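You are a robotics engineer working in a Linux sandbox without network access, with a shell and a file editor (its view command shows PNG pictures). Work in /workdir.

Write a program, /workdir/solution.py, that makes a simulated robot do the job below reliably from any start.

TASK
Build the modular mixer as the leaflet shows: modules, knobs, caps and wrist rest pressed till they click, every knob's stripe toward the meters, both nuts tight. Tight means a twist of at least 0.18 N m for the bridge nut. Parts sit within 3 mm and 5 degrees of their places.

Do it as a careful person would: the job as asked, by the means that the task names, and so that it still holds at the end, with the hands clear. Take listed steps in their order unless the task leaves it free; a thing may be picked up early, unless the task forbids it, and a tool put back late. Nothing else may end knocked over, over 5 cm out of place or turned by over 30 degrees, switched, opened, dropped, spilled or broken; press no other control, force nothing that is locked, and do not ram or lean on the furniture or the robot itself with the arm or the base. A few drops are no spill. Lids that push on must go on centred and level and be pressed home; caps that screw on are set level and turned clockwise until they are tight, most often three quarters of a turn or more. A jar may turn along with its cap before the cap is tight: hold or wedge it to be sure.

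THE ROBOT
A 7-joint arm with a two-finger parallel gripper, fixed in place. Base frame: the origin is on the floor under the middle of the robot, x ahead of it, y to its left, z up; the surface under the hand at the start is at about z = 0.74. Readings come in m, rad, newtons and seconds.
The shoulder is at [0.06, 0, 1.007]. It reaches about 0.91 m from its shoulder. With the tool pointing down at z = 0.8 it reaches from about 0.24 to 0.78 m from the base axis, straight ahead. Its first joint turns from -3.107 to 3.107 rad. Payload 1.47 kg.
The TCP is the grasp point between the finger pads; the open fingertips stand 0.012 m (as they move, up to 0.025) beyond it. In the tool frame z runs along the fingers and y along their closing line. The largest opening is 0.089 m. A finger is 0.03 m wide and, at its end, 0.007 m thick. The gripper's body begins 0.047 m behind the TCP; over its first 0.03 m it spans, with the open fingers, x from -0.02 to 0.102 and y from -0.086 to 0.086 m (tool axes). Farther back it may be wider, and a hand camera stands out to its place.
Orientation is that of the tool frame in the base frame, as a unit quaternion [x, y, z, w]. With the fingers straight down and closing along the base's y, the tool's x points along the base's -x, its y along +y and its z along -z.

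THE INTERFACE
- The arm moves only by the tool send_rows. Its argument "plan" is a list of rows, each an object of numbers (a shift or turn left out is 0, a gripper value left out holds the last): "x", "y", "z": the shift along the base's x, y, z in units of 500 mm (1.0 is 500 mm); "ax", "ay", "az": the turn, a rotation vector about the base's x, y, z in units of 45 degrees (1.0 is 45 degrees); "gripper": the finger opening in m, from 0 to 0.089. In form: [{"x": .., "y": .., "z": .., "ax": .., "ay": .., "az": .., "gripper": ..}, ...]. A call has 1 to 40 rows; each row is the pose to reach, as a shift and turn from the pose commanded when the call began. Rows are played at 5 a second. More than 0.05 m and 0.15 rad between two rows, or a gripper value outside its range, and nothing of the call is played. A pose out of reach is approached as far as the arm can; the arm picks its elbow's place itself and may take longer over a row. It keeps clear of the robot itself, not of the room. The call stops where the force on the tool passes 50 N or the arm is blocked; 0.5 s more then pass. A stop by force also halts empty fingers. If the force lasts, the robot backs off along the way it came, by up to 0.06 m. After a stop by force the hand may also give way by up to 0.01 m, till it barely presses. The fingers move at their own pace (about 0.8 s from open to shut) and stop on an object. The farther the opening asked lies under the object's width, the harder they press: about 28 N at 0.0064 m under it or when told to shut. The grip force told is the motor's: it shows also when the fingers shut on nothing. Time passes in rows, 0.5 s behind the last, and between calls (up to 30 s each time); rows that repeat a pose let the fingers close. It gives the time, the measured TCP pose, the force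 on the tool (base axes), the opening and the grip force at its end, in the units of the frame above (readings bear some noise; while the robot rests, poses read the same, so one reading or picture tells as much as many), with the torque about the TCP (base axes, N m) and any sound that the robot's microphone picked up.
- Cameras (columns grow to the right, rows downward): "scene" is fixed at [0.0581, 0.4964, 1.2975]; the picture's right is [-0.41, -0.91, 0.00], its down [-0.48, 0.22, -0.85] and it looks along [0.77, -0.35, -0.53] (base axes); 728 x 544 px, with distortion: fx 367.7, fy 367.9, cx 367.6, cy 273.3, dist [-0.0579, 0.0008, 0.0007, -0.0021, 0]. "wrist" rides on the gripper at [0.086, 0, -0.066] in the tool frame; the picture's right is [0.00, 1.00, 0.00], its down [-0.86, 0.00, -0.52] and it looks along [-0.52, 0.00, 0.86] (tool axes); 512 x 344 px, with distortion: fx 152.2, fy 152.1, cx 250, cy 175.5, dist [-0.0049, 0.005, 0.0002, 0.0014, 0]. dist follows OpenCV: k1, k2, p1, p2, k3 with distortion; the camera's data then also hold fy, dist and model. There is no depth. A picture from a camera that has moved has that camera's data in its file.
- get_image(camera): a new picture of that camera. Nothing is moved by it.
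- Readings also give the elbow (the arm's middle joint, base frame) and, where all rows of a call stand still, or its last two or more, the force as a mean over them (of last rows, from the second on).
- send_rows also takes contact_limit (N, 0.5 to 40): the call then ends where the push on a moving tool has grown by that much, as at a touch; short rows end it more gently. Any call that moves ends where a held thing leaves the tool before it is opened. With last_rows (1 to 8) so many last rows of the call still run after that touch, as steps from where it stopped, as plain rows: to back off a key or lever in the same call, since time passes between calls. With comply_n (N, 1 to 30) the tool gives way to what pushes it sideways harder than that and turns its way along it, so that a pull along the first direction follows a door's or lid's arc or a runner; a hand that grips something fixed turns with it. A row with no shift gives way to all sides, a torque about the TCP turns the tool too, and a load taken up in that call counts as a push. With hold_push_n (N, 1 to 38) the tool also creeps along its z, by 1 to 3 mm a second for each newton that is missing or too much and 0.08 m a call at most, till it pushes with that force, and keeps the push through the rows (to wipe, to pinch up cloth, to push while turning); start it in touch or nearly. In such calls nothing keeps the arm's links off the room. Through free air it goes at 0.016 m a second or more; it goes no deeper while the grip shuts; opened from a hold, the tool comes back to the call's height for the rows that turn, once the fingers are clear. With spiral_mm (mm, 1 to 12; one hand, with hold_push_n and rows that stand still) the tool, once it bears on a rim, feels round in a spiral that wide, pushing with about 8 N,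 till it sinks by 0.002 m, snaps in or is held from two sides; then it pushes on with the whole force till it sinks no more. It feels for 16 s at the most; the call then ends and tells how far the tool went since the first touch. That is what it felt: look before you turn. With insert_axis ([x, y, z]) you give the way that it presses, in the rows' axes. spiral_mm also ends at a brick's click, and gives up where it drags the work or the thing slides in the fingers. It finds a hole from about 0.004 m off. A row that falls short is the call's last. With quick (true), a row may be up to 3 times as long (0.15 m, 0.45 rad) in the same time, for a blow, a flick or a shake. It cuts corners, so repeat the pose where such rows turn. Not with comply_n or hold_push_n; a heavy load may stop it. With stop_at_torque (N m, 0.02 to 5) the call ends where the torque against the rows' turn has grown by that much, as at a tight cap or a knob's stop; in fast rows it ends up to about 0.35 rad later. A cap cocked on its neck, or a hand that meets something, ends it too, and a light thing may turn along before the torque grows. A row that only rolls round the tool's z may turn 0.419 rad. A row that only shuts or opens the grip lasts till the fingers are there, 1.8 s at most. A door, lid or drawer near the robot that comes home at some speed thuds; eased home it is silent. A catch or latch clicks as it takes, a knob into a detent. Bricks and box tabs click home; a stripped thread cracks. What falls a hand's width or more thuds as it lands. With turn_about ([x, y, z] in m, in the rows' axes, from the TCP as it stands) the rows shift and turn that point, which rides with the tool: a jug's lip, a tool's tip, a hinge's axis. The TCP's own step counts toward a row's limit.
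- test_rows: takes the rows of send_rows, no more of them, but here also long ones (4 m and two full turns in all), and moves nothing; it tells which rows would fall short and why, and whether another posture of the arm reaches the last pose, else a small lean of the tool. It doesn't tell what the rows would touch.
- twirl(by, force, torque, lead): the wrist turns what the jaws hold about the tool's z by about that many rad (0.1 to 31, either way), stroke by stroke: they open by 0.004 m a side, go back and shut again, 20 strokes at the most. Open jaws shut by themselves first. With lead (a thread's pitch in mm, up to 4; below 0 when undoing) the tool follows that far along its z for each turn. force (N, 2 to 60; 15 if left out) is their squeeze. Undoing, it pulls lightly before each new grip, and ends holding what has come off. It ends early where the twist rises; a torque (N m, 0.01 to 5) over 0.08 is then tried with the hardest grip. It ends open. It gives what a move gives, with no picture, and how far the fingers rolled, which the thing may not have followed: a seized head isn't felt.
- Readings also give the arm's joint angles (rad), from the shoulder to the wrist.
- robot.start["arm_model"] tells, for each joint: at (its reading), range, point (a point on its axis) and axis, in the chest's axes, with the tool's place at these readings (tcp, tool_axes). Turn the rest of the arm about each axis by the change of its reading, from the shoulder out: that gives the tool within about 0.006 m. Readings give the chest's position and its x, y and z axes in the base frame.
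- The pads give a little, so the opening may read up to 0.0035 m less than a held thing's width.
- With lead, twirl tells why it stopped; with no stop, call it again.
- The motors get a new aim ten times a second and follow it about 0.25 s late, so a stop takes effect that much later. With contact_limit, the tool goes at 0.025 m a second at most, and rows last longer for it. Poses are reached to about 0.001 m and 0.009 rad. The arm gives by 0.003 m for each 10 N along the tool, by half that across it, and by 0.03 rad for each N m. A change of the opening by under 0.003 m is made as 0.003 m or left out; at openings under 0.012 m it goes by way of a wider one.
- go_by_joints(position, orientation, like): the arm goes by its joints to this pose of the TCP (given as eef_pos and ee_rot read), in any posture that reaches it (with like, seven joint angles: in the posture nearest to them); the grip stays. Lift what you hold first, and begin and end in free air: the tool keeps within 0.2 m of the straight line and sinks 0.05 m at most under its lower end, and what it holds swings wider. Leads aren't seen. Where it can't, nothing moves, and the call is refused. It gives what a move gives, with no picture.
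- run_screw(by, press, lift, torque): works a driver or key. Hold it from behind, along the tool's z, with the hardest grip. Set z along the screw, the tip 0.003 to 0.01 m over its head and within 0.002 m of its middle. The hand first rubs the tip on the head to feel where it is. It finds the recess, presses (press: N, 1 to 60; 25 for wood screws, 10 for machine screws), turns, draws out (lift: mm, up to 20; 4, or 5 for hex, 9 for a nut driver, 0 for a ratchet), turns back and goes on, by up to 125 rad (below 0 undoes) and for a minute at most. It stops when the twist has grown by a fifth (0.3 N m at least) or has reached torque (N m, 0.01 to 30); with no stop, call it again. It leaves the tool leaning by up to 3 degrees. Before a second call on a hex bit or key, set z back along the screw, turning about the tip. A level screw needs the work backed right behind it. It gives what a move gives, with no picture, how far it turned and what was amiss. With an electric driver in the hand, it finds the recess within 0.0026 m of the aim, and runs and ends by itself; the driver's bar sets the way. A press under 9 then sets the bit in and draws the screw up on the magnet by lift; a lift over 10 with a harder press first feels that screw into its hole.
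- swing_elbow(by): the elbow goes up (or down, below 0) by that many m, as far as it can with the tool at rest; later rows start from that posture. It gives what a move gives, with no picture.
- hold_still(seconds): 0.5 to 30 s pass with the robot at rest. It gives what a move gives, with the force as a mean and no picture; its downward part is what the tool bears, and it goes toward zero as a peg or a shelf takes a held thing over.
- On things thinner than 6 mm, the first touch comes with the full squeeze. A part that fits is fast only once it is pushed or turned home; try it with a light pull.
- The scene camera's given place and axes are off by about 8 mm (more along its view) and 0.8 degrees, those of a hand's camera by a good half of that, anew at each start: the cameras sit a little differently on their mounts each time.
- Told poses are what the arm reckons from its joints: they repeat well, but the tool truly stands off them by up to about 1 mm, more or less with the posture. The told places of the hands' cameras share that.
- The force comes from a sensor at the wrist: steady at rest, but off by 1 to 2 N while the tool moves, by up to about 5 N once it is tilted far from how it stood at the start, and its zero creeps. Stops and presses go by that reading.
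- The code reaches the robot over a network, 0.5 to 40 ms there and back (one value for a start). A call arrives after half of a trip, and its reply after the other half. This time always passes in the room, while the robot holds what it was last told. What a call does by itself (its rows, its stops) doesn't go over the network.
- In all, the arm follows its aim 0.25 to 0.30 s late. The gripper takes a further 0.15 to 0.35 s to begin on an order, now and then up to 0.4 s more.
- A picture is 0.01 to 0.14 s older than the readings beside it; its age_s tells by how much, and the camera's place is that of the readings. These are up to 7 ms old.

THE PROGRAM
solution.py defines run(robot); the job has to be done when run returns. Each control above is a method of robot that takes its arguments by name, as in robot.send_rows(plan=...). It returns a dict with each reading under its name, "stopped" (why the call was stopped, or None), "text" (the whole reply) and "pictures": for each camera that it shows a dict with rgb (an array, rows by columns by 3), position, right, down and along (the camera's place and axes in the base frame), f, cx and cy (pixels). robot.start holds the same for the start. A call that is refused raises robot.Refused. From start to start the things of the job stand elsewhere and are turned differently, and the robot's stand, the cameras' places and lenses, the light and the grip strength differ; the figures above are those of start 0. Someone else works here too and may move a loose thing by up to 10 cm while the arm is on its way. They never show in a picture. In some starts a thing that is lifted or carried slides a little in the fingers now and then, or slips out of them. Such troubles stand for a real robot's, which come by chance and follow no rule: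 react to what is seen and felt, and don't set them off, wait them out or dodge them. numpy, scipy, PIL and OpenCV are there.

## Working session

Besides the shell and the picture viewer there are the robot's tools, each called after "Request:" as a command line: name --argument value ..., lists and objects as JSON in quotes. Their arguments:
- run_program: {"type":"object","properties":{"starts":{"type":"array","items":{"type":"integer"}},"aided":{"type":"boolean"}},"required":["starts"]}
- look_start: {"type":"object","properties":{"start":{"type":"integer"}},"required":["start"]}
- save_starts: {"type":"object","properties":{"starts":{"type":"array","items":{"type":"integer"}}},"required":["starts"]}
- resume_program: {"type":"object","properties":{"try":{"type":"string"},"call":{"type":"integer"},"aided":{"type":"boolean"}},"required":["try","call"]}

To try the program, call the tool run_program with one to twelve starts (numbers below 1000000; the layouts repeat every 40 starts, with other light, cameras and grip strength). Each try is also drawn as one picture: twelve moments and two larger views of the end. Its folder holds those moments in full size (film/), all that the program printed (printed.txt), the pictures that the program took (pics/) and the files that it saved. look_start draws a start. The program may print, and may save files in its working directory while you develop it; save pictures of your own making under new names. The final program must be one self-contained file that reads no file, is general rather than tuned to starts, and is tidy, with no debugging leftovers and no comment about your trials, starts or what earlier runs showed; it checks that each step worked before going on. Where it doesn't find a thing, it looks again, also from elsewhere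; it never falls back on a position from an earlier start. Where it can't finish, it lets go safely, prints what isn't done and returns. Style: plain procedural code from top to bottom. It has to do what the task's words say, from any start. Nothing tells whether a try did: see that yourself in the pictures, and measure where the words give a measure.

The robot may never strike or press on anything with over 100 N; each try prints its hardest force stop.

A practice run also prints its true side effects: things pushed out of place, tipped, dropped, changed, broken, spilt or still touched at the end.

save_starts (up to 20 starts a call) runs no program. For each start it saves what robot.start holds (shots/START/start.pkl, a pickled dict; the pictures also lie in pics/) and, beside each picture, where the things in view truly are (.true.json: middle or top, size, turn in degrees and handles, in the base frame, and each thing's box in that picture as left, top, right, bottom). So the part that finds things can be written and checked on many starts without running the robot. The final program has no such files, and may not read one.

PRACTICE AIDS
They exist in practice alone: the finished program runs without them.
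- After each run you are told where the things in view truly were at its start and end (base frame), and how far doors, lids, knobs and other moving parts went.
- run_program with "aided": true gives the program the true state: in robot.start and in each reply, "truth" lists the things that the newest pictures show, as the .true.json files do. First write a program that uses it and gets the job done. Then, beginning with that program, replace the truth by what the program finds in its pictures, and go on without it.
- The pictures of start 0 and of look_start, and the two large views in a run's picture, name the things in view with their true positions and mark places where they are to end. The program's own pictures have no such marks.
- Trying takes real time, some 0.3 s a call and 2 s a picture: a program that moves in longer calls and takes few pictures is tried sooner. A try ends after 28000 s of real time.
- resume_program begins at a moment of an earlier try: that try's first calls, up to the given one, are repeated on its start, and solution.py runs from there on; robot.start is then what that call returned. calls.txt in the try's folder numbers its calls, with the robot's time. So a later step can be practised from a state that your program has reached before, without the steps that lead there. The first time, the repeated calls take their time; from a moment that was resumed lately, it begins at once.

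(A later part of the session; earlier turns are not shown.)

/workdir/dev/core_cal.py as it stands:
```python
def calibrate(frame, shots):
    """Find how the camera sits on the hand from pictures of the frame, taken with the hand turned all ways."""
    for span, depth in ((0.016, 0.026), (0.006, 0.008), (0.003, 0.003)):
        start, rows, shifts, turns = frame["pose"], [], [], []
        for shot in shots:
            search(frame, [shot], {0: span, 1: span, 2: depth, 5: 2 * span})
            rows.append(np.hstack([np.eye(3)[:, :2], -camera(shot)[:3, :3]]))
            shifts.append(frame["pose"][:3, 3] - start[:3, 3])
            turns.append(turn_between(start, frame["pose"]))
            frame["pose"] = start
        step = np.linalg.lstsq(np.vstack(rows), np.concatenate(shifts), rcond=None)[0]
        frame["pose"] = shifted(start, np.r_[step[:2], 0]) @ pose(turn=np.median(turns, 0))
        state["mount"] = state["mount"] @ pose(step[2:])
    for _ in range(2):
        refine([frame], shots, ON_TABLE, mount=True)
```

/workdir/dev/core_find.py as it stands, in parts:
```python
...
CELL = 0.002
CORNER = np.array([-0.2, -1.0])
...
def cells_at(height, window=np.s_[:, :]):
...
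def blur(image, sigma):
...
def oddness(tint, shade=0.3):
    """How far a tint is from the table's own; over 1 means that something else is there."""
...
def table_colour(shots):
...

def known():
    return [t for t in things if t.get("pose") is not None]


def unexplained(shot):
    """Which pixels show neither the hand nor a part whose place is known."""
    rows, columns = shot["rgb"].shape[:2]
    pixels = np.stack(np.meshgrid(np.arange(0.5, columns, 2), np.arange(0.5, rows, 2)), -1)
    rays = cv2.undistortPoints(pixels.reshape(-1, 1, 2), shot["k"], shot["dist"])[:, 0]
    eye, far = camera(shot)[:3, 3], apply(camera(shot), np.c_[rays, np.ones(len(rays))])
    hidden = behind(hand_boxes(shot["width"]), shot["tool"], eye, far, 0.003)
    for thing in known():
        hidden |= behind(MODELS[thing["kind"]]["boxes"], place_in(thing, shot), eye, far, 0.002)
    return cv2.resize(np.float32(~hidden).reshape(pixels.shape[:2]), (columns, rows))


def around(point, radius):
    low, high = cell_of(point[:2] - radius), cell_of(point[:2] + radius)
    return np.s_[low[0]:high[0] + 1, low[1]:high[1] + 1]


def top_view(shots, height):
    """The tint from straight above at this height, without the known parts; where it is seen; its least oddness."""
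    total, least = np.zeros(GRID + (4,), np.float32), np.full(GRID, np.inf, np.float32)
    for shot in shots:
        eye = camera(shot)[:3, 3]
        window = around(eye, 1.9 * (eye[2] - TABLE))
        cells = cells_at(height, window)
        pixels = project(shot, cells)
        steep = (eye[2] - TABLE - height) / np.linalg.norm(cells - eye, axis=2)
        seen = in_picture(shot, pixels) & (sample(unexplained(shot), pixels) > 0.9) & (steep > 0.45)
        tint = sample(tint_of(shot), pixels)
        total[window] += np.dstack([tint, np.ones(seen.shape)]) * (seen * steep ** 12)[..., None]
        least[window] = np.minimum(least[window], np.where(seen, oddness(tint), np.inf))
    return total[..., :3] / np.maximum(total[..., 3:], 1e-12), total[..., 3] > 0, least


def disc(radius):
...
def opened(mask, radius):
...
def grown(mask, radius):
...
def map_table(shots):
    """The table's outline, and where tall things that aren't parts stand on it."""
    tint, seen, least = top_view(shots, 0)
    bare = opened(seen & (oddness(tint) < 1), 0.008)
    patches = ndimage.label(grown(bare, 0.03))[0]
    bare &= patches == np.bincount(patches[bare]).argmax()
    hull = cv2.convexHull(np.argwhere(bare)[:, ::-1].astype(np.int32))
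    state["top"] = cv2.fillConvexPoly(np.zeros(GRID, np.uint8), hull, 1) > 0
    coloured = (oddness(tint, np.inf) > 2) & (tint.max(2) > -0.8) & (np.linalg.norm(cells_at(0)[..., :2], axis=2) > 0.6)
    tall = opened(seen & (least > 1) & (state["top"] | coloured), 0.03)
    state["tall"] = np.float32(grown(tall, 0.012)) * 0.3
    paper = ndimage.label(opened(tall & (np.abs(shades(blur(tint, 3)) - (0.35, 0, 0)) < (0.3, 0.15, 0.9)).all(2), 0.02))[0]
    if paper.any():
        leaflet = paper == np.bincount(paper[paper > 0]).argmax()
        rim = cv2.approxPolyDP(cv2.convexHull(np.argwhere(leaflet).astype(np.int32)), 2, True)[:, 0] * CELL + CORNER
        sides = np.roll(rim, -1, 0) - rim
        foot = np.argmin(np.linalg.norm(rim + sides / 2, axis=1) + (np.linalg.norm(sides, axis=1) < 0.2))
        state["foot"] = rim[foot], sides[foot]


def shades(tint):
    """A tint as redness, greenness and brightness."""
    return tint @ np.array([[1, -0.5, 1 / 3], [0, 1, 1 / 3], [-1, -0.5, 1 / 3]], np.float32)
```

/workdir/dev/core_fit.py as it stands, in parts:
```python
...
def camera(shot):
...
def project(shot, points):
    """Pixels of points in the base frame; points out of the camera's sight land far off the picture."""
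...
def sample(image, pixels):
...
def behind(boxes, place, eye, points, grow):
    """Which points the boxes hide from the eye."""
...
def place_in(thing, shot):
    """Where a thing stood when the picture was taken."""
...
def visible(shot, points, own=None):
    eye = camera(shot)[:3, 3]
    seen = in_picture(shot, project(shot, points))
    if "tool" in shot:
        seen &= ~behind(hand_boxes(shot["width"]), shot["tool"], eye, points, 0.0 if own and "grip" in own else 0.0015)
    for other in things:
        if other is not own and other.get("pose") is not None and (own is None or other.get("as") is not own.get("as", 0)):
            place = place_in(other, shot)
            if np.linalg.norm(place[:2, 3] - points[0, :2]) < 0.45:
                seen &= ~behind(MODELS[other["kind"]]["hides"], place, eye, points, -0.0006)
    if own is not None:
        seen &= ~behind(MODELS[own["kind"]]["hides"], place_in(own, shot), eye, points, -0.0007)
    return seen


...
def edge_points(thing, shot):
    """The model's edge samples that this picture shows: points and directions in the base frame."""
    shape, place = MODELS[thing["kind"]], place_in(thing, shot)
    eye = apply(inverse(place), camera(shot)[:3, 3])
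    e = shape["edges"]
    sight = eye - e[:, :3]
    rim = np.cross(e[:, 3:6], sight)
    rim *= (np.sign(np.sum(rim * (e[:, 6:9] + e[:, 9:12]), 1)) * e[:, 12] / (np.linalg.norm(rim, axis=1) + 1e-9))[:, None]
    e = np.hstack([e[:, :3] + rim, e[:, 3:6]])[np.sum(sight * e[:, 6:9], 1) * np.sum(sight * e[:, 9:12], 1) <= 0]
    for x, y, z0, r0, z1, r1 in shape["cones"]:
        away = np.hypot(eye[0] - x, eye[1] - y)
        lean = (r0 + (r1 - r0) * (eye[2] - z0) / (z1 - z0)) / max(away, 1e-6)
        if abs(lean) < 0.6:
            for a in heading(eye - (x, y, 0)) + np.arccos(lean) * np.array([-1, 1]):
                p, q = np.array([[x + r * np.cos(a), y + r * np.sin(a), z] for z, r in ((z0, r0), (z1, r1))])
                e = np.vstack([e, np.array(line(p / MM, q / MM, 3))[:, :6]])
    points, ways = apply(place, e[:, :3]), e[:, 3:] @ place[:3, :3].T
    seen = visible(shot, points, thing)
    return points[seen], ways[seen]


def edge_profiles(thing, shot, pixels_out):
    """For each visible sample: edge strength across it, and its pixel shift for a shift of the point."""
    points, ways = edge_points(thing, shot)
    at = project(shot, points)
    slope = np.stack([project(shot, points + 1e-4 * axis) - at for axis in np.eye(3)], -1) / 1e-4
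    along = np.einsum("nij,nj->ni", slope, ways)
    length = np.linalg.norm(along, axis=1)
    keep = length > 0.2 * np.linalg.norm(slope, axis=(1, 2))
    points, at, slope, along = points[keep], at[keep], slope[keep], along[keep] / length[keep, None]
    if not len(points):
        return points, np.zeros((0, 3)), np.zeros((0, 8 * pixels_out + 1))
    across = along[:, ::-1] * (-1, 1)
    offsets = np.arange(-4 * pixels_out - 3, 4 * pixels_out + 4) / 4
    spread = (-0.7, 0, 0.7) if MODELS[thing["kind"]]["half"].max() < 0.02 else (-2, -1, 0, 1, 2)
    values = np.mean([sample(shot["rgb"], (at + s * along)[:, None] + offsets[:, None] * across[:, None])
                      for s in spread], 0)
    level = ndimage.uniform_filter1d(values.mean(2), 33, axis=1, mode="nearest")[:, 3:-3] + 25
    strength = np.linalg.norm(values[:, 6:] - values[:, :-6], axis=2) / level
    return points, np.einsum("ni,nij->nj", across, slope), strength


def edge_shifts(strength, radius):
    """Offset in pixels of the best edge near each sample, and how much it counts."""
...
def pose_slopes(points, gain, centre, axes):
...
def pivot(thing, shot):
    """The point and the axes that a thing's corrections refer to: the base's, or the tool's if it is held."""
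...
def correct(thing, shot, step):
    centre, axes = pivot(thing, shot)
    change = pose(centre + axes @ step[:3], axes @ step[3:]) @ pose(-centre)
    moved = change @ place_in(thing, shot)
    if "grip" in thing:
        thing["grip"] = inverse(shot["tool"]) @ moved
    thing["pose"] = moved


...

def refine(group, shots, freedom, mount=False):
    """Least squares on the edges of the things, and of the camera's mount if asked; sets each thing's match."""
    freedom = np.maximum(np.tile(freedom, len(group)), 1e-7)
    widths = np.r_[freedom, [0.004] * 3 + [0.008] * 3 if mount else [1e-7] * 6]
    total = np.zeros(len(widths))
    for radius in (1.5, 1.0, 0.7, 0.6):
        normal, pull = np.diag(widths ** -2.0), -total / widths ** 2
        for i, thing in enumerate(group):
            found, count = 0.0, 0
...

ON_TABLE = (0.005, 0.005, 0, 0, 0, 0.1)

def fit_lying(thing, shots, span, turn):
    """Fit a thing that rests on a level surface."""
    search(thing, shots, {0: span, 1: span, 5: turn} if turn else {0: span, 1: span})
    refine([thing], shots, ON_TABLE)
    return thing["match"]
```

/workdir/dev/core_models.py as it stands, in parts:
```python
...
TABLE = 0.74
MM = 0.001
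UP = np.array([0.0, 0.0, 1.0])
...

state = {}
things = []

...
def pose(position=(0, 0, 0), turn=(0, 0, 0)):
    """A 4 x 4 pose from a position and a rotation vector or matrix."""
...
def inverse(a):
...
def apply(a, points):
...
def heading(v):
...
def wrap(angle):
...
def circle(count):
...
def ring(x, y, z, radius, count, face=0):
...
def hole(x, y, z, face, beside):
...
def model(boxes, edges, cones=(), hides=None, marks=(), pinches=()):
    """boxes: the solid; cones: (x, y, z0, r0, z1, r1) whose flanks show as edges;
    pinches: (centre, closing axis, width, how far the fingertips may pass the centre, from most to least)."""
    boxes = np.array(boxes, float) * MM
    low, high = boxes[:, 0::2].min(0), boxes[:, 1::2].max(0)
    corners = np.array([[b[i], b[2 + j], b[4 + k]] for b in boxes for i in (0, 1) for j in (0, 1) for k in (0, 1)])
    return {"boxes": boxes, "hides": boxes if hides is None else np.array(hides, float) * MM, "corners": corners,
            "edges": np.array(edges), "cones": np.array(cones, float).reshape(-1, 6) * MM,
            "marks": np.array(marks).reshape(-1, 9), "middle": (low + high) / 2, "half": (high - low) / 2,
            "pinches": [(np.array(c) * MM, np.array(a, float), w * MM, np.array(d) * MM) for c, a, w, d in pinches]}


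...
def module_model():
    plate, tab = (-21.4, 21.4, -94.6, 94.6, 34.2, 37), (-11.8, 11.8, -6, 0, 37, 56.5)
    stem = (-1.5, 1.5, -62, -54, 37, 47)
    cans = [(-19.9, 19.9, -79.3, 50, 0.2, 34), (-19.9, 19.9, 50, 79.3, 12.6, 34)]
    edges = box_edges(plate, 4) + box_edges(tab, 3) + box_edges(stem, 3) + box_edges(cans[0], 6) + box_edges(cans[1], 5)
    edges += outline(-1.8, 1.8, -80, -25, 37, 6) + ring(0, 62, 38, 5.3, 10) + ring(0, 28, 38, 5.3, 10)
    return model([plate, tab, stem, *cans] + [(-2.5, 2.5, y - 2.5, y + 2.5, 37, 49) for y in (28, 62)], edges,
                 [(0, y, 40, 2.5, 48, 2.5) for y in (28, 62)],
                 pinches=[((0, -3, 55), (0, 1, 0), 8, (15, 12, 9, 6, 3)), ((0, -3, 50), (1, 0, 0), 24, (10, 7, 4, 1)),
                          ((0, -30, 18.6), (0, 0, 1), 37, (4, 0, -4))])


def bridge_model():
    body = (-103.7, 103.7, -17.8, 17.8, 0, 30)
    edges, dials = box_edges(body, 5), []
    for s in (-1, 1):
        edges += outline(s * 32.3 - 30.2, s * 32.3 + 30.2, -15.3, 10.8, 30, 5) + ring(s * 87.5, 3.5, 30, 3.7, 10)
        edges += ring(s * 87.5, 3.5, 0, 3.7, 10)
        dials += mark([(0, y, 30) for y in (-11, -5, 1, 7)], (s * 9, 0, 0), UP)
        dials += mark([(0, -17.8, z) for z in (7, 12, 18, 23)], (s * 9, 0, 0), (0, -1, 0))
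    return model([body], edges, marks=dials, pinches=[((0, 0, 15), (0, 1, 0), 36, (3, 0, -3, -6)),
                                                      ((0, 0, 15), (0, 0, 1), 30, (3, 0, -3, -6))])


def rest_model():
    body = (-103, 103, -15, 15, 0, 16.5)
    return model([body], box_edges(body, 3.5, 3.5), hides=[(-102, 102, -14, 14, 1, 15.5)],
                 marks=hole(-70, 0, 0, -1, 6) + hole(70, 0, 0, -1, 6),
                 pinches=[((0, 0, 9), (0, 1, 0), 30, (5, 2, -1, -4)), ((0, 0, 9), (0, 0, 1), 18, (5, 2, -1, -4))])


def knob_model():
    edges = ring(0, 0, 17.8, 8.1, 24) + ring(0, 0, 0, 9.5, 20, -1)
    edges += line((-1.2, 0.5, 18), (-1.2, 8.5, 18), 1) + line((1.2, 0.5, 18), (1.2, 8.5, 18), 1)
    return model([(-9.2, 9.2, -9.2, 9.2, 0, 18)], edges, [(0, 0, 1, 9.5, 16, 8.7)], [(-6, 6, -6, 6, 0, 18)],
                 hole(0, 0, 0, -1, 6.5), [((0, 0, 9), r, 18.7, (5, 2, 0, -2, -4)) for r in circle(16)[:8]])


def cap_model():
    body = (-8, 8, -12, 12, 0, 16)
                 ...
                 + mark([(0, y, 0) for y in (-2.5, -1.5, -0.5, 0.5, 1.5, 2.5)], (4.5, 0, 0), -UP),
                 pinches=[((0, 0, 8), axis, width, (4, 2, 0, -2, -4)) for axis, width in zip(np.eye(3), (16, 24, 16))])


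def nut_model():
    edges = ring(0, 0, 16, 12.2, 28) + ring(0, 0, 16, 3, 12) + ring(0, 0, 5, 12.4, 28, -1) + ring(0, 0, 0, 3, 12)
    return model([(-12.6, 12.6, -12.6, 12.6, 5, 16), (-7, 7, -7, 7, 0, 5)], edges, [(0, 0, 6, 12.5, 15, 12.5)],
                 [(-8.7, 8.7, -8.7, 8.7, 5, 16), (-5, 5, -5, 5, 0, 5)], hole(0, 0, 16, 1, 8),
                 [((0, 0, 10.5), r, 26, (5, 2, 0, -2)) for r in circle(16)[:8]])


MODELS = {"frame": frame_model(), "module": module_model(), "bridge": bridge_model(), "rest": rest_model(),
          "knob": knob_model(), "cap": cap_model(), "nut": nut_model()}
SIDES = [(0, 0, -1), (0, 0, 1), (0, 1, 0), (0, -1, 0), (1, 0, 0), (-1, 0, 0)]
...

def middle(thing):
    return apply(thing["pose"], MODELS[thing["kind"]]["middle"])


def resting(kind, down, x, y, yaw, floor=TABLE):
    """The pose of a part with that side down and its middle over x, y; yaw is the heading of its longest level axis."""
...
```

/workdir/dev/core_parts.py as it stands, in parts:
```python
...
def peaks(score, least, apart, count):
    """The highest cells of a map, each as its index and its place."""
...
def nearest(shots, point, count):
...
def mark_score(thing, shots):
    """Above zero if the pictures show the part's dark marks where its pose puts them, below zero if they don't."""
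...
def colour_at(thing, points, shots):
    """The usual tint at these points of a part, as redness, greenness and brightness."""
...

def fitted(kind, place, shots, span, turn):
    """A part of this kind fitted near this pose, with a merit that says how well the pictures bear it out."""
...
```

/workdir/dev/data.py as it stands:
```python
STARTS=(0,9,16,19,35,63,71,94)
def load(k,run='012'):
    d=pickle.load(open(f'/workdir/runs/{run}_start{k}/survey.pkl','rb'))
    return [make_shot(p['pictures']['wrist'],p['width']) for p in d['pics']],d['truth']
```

```bash
cd /workdir; python3 - <<'E'
s=open('dev/core_find.py').read()
a=s.index('    paper = ndimage.label'); b=s.index('def shades')
s=s[:a]+'''    white = np.all(np.abs(shades(blur(tint, 3)) - (0.35, 0, 0)) < (0.3, 0.15, 0.9), 2)
    paper = ndimage.label(opened(tall & white, 0.02))[0]
    if paper.any():
        leaflet = paper == np.bincount(paper[paper > 0]).argmax()
        rim = cv2.approxPolyDP(cv2.convexHull(np.argwhere(leaflet).astype(np.int32)), 2, True)[:, 0] * CELL + CORNER
        sides = np.roll(rim, -1, 0) - rim
        foot = np.argmin(np.linalg.norm(rim + sides / 2, axis=1) + (np.linalg.norm(sides, axis=1) < 0.2))
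        back = sides[foot, ::-1] * (-1, 1) / np.linalg.norm(sides[foot])
        slope = np.maximum(1.9 * ((cells_at(0)[..., :2] - rim[foot]) @ back * np.sign(back @ rim[foot]) + 0.016), 0.02)
        state["tall"] = np.float32(np.where(grown(leaflet, 0.05), np.minimum(state["tall"], slope), state["tall"]))


'''+s[b:]
s=s.replace('''def unexplained(shot):
    """Which pixels show neither the hand nor a part whose place is known."""''','''def unexplained(shot, parts):
    """Which pixels show neither the hand nor one of these parts."""''').replace("    for thing in known():\n        hidden","    for thing in parts:\n        hidden")
s=s.replace('''def top_view(shots, height):
    """The tint from straight above at this height, without the known parts; where it is seen; its least oddness."""
''','''def top_view(shots, height):
    """The tint from straight above at this height, without the known parts; where it is seen; its least oddness.
    A view above the frame's deck keeps the frame and its modules in."""
    parts = [t for t in known() if height < 0.05 or t not in base()]
''').replace("unexplained(shot), pixels","unexplained(shot, parts), pixels").replace("height < 0.05 or t not in base()","height < 0.05 or all(t is not b for b in base())")
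a=s.index('def known'); b=s.index('def unexplained')
s=s[:a]+s[b:]
open('dev/core_find.py','w').write(s)

s=open('dev/core_models.py').read()
s=s.replace('''def middle(thing):''','''def known():
    return [t for t in things if t["pose"] is not None]


def missing(kind=None):
    return [t for t in things if t["pose"] is None and t["tries"] < PATIENCE and kind in (None, t["kind"])]


def held():
    return next((t for t in things if "grip" in t), None)


def base():
    """The frame with the modules that are in it."""
    return things[:1] + [t for t in things if "seat" in t and t["kind"] == "module"]


def put(thing, place):
    """Note a thing's pose; what is mounted on the frame goes with it."""
    thing["pose"] = place
    for part in things if thing["kind"] == "frame" else ():
        if "seat" in part:
            part["pose"] = None if place is None else place @ part["seat"]


def middle(thing):''')
s=s.replace('state = {}\n','PATIENCE = 14\n\nstate = {}\n')
a=s.index('def knob_model'); b=s.index('def cap_model')
s=s[:a]+'''def round_boxes(radius, z0, z1):
    return [(-a * radius, a * radius, -b * radius, b * radius, z0, z1) for a, b in ((1, 0.35), (0.76, 0.76), (0.35, 1))]


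def knob_model():
    return model(round_boxes(9.3, 0, 18), ring(0, 0, 17.8, 8.1, 24) + ring(0, 0, 0, 9.5, 20, -1),
                 [(0, 0, 1, 9.5, 16, 8.7)], round_boxes(7.8, 0, 18), hole(0, 0, 0, -1, 6.5),
                 [((0, 0, 9), r, 18.7, (5, 2, 0, -2, -4), 0) for r in circle(16)[:8]])


'''+s[b:]
a=s.index('def nut_model'); b=s.index('MODELS = ')
s=s[:a]+'''def nut_model():
    edges = ring(0, 0, 16, 12.2, 28) + ring(0, 0, 16, 3, 12) + ring(0, 0, 5, 12.4, 28, -1) + ring(0, 0, 0, 3, 12)
    return model(round_boxes(12.8, 5, 16) + round_boxes(7, 0, 5), edges, [(0, 0, 6, 12.5, 15, 12.5)],
                 round_boxes(11.5, 5, 16) + round_boxes(6.5, 0, 5), hole(0, 0, 16, 1, 8),
                 [((0, 0, 10.5), r, 26, (5, 2, 0, -2), 0) for r in circle(16)[:8]])


'''+s[b:]
s=s.replace('''from most to least)."""''','''from most to least; drawback)."""''')
s=s.replace("np.array(d) * MM) for c, a, w, d in pinches]}","np.array(d) * MM, k)\n                        for c, a, w, d, k in pinches]}")
s=s.replace('''pinches=[((0, -3, 55), (0, 1, 0), 8, (15, 12, 9, 6, 3)), ((0, -3, 50), (1, 0, 0), 24, (10, 7, 4, 1)),
                          ((0, -30, 18.6), (0, 0, 1), 37, (4, 0, -4))])''','''pinches=[((0, -3, 55), (0, 1, 0), 8, (15, 12, 9, 7, 5, 3), 0), ((0, -3, 50), (1, 0, 0), 24, (10, 7, 4), 0.4),
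                          ((0, -30, 18.6), (0, 0, 1), 37, (4, 0, -4), 1)]
                 + [((0, y, 30), (1, 0, 0), 43, (6, 3), 1.5) for y in (-60, -30, 45, 70)])''')
s=s.replace('''def bridge_model():''','''def bar_pinches(width, height, depths):
    return [((x, 0, height / 2), axis, size, depths, abs(x) / 40)
            for x in (0, -35, 35, -70, 70) for axis, size in (((0, 1, 0), width), ((0, 0, 1), height))]


def bridge_model():''')
s=s.replace('''pinches=[((0, 0, 15), (0, 1, 0), 36, (3, 0, -3, -6)),
                                                      ((0, 0, 15), (0, 0, 1), 30, (3, 0, -3, -6))])''','pinches=bar_pinches(36, 30, (3, 0, -3, -6)))')
s=s.replace("pinches=[((0, 0, 9), (0, 1, 0), 30, (5, 2, -1, -4)), ((0, 0, 9), (0, 0, 1), 18, (5, 2, -1, -4))])","pinches=bar_pinches(30, 16.5, (4.5, 2, -1, -4)))")
s=s.replace("(4, 2, 0, -2, -4)) for axis","(4, 2, 0, -2, -4), 0) for axis")
open('dev/core_models.py','w').write(s)

s=open('dev/core_fit.py').read()
s=s.replace('''    for other in things:
        if other is not own and other.get("pose") is not None and (own is None or other.get("as") is not own.get("as", 0)):
            place = place_in(other, shot)
            if np.linalg.norm(place[:2, 3] - points[0, :2]) < 0.45:
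                seen &= ~behind(MODELS[other["kind"]]["hides"], place, eye, points, -0.0006)
    if own is not None:
        seen &= ~behind(MODELS[own["kind"]]["hides"], place_in(own, shot), eye, points, -0.0007)
    return seen
''','''    centre = points.mean(0)
    spread, sight = np.linalg.norm(points - centre, axis=1).max(), (centre - eye) / np.linalg.norm(centre - eye)
    for thing in [t for t in known() if t is not own] + ([own] if own else []):
        shape, place = MODELS[thing["kind"]], place_in(thing, shot)
        way = apply(place, shape["middle"]) - eye
        if way @ way - (way @ sight) ** 2 < (spread + np.linalg.norm(shape["half"])) ** 2:
            seen[seen] = ~behind(shape["hides"], place, eye, points[seen], -0.0007)
    return seen
''')
s=s.replace('''    points, ways = edge_points(thing, shot)
    at = project''','''    points, ways = map(np.vstack, zip(*[edge_points(t, shot) for t in (base() if thing["kind"] == "frame" else [thing])]))
    at = project''')
s=s.replace('''    seen = visible(shot, points, thing)
    return points[seen], ways[seen]''','''    seen = visible(shot, points, thing)
    return points[seen], ways[seen]''')
s=s.replace('    thing["pose"] = moved\n','    put(thing, moved)\n')
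a=s.index('def refine'); b=s.index('ON_TABLE = ')
s=s[:a]+'''def refine(thing, shots, freedom, mount=False):
    """Least squares on a thing's edges, for the camera's mount too if asked; returns the share of edges that match."""
    widths = np.maximum(np.r_[freedom, [0.004 * mount] * 3, [0.008 * mount] * 3], 1e-7)
    total = np.zeros(12)
    for radius in (1.5, 1.0, 0.7, 0.6):
        normal, pull, found, count = np.diag(widths ** -2.0), -total / widths ** 2, 0.0, 0
        for shot in shots:
            points, gain, strength = edge_profiles(thing, shot, 3)
            offsets, worth = edge_shifts(strength, radius)
            slopes = np.hstack([pose_slopes(points, gain, *pivot(thing, shot)),
                                -pose_slopes(points, gain, camera(shot)[:3, 3], camera(shot)[:3, :3])])
            weight = worth / (1 + (offsets / radius) ** 2) ** 2 / 0.5 ** 2
            normal += slopes.T @ (slopes * weight[:, None])
            pull += slopes.T @ (weight * offsets)
            found += np.sum(worth * np.exp(-0.5 * (offsets / 0.7) ** 2))
            count += len(points)
        step = np.linalg.solve(normal, pull)
        total += step
        correct(thing, shots[0], step[:6])
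        if mount:
            state["mount"] = state["mount"] @ pose(step[6:9], step[9:])
    return found / max(count, 0.25 * len(MODELS[thing["kind"]]["edges"]))


'''+s[b:]
s=s.replace('''    refine([thing], shots, ON_TABLE)
    return thing["match"]''','''    return refine(thing, shots, ON_TABLE)''')
open('dev/core_fit.py','w').write(s.rstrip()+'\n')
s=open('dev/core_cal.py').read()
s=s.replace('''    for _ in range(2):
        refine([frame], shots, ON_TABLE, mount=True)''','''    refine(frame, shots, ON_TABLE, mount=True)
    return refine(frame, shots, ON_TABLE, mount=True)''')
open('dev/core_cal.py','w').write(s)

s=open('dev/core_parts.py').read()
s=s[:s.index('def fitted')]+'''def stripe(knob, shots):
    """The turn about a knob's axis that brings the model's stripe onto the one in the pictures; how plainly it shows."""
    radial = np.roll(circle(120), -30, 0)
    total, count = np.zeros(120), np.zeros(120)
    for shot in shots:
        place = place_in(knob, shot)
        eye = apply(inverse(place), camera(shot)[:3, 3])
        for radius, height in ((3.5, 18), (5, 18), (6.5, 18), (8.8, 14), (9, 11), (9.2, 8), (9.3, 5)):
            points = (radial * radius + UP * height) * MM
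            facing = np.sum((eye - points) * (UP if height == 18 else radial), 1) / np.linalg.norm(eye - points, axis=1)
            seen = (facing > 0.25) & visible(shot, apply(place, points), knob)
            light = np.log(np.maximum(sample(shot["rgb"], project(shot, apply(place, points))).min(1), 0) + 40)
            side = int(round(57 / radius))
            seen &= np.roll(seen, side) & np.roll(seen, -side)
            total += seen * (light - (np.roll(light, side) + np.roll(light, -side)) / 2)
            count += seen
    total = ndimage.gaussian_filter1d(total / np.sqrt(count + 1), 1.5, mode="wrap")
    best = int(total.argmax())
    near = np.arange(-4, 5)
    weight = np.maximum(total[(best + near) % 120] - 0.7 * total[best], 1e-9)
    return wrap((best + near @ weight / weight.sum()) * np.pi / 60), total[best] / np.sqrt(count[best] + 1)


def upright(thing):
    return thing["pose"][2, 2] > 0.8


def fitted(kind, place, shots, span, turn):
    """A part of this kind fitted near this pose, with a merit that says how well the pictures bear it out."""
    trial = {"kind": kind, "pose": place, "merit": 0.0}
    shots = nearest(shots, middle(trial), 3)
    if shots:
        round_about_up = kind in ("knob", "nut") and abs(place[2, 2]) > 0.8
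        trial["merit"] = fit_lying(trial, shots, span, 0 if round_about_up else turn) + 0.15 * mark_score(trial, shots)
        if kind == "knob":
            angle, plain = stripe(trial, shots)
            trial["merit"] += 0.15 * np.clip(plain / 0.15 - 1, -1, 1) * (plain != 0)
            if upright(trial):
                trial["pose"] = trial["pose"] @ pose(turn=UP * angle)
    return trial


def merit(trial):
    return trial["merit"]


def best_face(kind, x, y, floor, shots, faces):
    """The best fit of a small part near this place, resting on any of these sides."""
    trials = []
    for down in faces:
        count = 8 if not down[2] else 4 if kind == "cap" else 1
        for yaw in np.arange(count) * np.pi / 4:
            trials.append(fitted(kind, resting(kind, down, x, y, yaw, floor), shots, 0.005, 0.4))
            trials[-1]["merit"] += 0.06 * upright(trials[-1])
    return max(trials, key=merit)


def colour_masks(tint):
    redness, greenness, brightness = np.moveaxis(shades(tint), -1, 0)
    return {"red": (redness > 0.6) & (greenness < -0.18 * redness), "gold": (redness > 0.6) & (greenness > 0.03 * redness),
            "blue": redness < -0.2, "white": (np.abs(redness - 0.35) < 0.17) & (np.abs(greenness) < 0.08) & (brightness > -0.25)}


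def spots(shots, height):
    """For each colour, where a spot of it the size of a knob shows at this height."""
    tint, seen, _ = top_view(shots, height)
    allowed, found = state["top"] & (state["tall"] < 0.025), {}
    inside, outside = np.float32(disc(0.008)), np.float32(disc(0.026) - np.pad(disc(0.018), 4))
    for colour, mask in colour_masks(tint).items():
        mask = np.float32(mask & seen)
        score = cv2.filter2D(mask, -1, inside / inside.sum()) - 1.5 * cv2.filter2D(mask, -1, outside / outside.sum())
        found[colour] = [place for _, place in peaks(blur(score, 1.5) * allowed, 0.15, 0.017, 8)]
    return found
'''
open('dev/core_parts.py','w').write(s)
E
cat > dev/f8.py <<'E'
FILES=['core_models.py','core_fit.py','core_cal.py','core_find.py','core_parts.py','devtools.py','data.py']
exec(open('/workdir/dev/load.py').read())
M=pickle.load(open('/workdir/dev/mounts.pkl','rb')); FR=pickle.load(open('/workdir/dev/frames.pkl','rb')); L={**pickle.load(open('/workdir/dev/long0.pkl','rb')),**pickle.load(open('/workdir/dev/long35.pkl','rb'))}
PL=np.array([(x,y,37) for x in (-15,15) for y in (-88,-20,10,20,45,55,75,85)])*MM
for k in map(int,sys.argv[1:]):
    shots,tr=load(k); state['mount']=M[k]; things[:]=[FR[k]]+[h for h in L[k] if h['merit']>0.565 or h['kind']=='module' and h['f']!=1]; state['table']=table_colour(shots[:8]); map_table(shots); t0=time.time()
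    print(k,end=' ')
    for h in things[1:]:
        near=min(tr,key=lambda t:np.linalg.norm(np.array(t['centre'][:2])-middle(h)[:2]))
        sh=nearest(shots,middle(h),3)
        if h['kind']=='module' and h['f']==0: print(near['name'][:4],np.round(colour_at(h,PL,sh),2),end=' ')
        if h['kind']!='module': print(h['kind'],np.round(colour_at(h,np.array([(x,0,2*MODELS[h['kind']]['half'][2]) for x in (-.098,-.075,.075,.098)]),sh),2),end=' ')
    print()
    for col,P in spots(shots,0.013).items():
        kind={'white':'cap','gold':'nut'}.get(col,'knob'); print('   ',col,end=' ')
        for p in P:
            h=best_face(kind,*p,TABLE,shots,SIDES[:1]); near=min(tr,key=lambda t:np.linalg.norm(np.array(t['centre'][:2])-middle(h)[:2])); d=np.linalg.norm(np.array(near['centre'][:2])-middle(h)[:2])*1e3
            e=np.degrees(wrap(heading(h['pose'][:,0])-np.radians(near['yaw']))); e=(e+90)%180-90 if kind=='cap' else e
            print('%.2f'%h['merit']+('(%.0f,%.0f)'%(d,e) if d<15 else ''),end=' ')
        print(end='|')
    print('%.1f'%(time.time()-t0))
E
export OMP_NUM_THREADS=1; python3 dev/f8.py 0 9 16 19 > /tmp/a.txt 2>&1 & python3 dev/f8.py 35 63 71 94 > /tmp/b.txt 2>&1; wait; cat /tmp/a.txt /tmp/b.txt
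```

```text
0 rest [ 0.68 -0.06 -0.47] bridge [ 0.21 -0.04 -0.81] guit [ 1.49  0.4  -0.19] micr [ 0.11  0.4  -0.4 ] mast [ 0.23 -0.03 -0.94] 
    red 0.67(5,-7) 0.73(4,5) 0.76(2,0) 0.57(2,12) |    gold 0.80 0.69 0.06 0.28 0.15 |    blue 0.70(2,1) 0.88(4,-3) 0.56(3,13) 0.76(4,7) 0.37 0.27 0.22 |    white 0.50 0.58 0.61(2,2) 0.62(2,0) 0.34 0.19 0.20 0.24 |2.4
9 bridge [ 0.19 -0.04 -0.75] rest [ 0.64 -0.05 -0.44] guit [ 1.33  0.35 -0.17] 
    red 0.84(1,1) 0.75(1,2) 0.70(1,-1) 0.93(1,-2) 0.18 |    gold 0.81 0.86 0.14 |    blue 0.72(1,-1) 0.82(1,2) 0.72(0,2) 0.86(1,-1) 0.21 0.21 0.20 |    white 0.62 0.70 0.64(1,3) 0.54(1,-2) 0.17 0.13 0.15 0.16 |2.4
16 bridge [ 0.19 -0.02 -0.81] mast [ 0.25 -0.02 -0.82] rest [ 0.67 -0.05 -0.46] micr [ 0.11  0.4  -0.36] 
    red 1.03(1,1) 1.01(1,-2) 0.97(2,10) 1.04(2,-1) |    gold 1.06 1.01 |    blue 1.05(1,-0) 1.01(2,5) 0.99(1,-1) 1.05(1,-2) 0.20 0.27 0.11 0.28 |    white 0.91 0.81(1,-10) 0.82 0.91(1,1) 0.29 0.24 0.33 0.30 |2.6
19 bridge [ 0.22 -0.02 -0.74] rest [ 0.63 -0.05 -0.47] mast [ 0.23 -0.03 -0.91] 
    red 1.00(1,1) 0.95(1,2) 0.91(1,3) 0.97(1,5) |    gold 1.00 0.99 0.06 0.06 0.13 0.06 0.14 0.06 |    blue 0.88(0,-8) 0.89(0,5) 0.91(1,-1) 0.91(0,3) 0.32 0.19 0.33 0.28 |    white 0.79 0.73(1,8) 0.74(1,4) 0.80 0.18 0.19 0.24 0.20 |2.4
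35 bridge [ 0.17 -0.04 -0.79] guit [ 1.31  0.33 -0.11] rest [ 0.69 -0.04 -0.47] micr [ 0.09  0.39 -0.35] mast [ 0.23 -0.01 -0.81] 
    red 0.95(1,1) 0.97(1,-3) 0.97(2,-2) 0.98(1,2) |    gold 0.99 1.01 0.19 0.15 0.22 0.16 |    blue 0.99(1,-5) 0.98(1,2) 0.94(1,-2) 0.94(1,2) 0.14 0.23 0.05 0.12 |    white 0.66(1,1) 0.84 0.79(1,1) 0.89(2,-2) 0.26 0.32 0.27 0.32 |2.5
63 bridge [ 0.2  -0.01 -0.73] rest [ 0.53 -0.09 -0.43] mast [ 0.16 -0.06 -0.85] micr [-0.03  0.31 -0.32] 
    red 0.97(1,-0) 0.84(1,-0) 0.72(2,4) 0.77(2,7) |    gold 0.83 0.89 0.20 0.18 |    blue 0.86(1,2) 0.89(2,1) 0.80(2,-2) 0.70(1,-1) 0.04 0.24 0.15 0.24 |    white 0.55(1,-2) 0.55 0.62(2,-1) 0.67 0.18 0.19 0.21 0.11 |2.5
71 bridge [ 0.2  -0.03 -0.75] rest [ 0.62 -0.05 -0.47] mast [ 0.23 -0.03 -0.9 ] 
    red 1.01(2,-1) 1.00(1,0) 1.05(0,-1) 1.02(1,-0) 0.39 |    gold 1.02 0.99 0.06 |    blue 0.97(2,-5) 0.97(1,-0) 0.98(1,-1) 1.00(0,-1) 0.32 0.16 0.18 0.22 |    white 0.88 0.90(1,-1) 0.91(1,-0) 0.89 0.32 0.40 0.27 0.27 |2.5
94 bridge [ 0.2  -0.03 -0.79] rest [ 0.7  -0.06 -0.48] guit [ 1.41  0.36 -0.14] micr [ 0.09  0.41 -0.38] 
    red 1.00(2,5) 1.01(2,1) 1.03(1,-2) 1.04(1,-2) 0.40 |    gold 0.99 0.95 0.43 |    blue 0.98(2,-0) 0.97(2,2) 0.94(2,3) 0.98(3,1) 0.29 0.29 0.32 |    white 0.89 0.82(1,-5) 0.85 0.94(2,-0) 0.27 0.21 0.26 0.27 |2.4
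```

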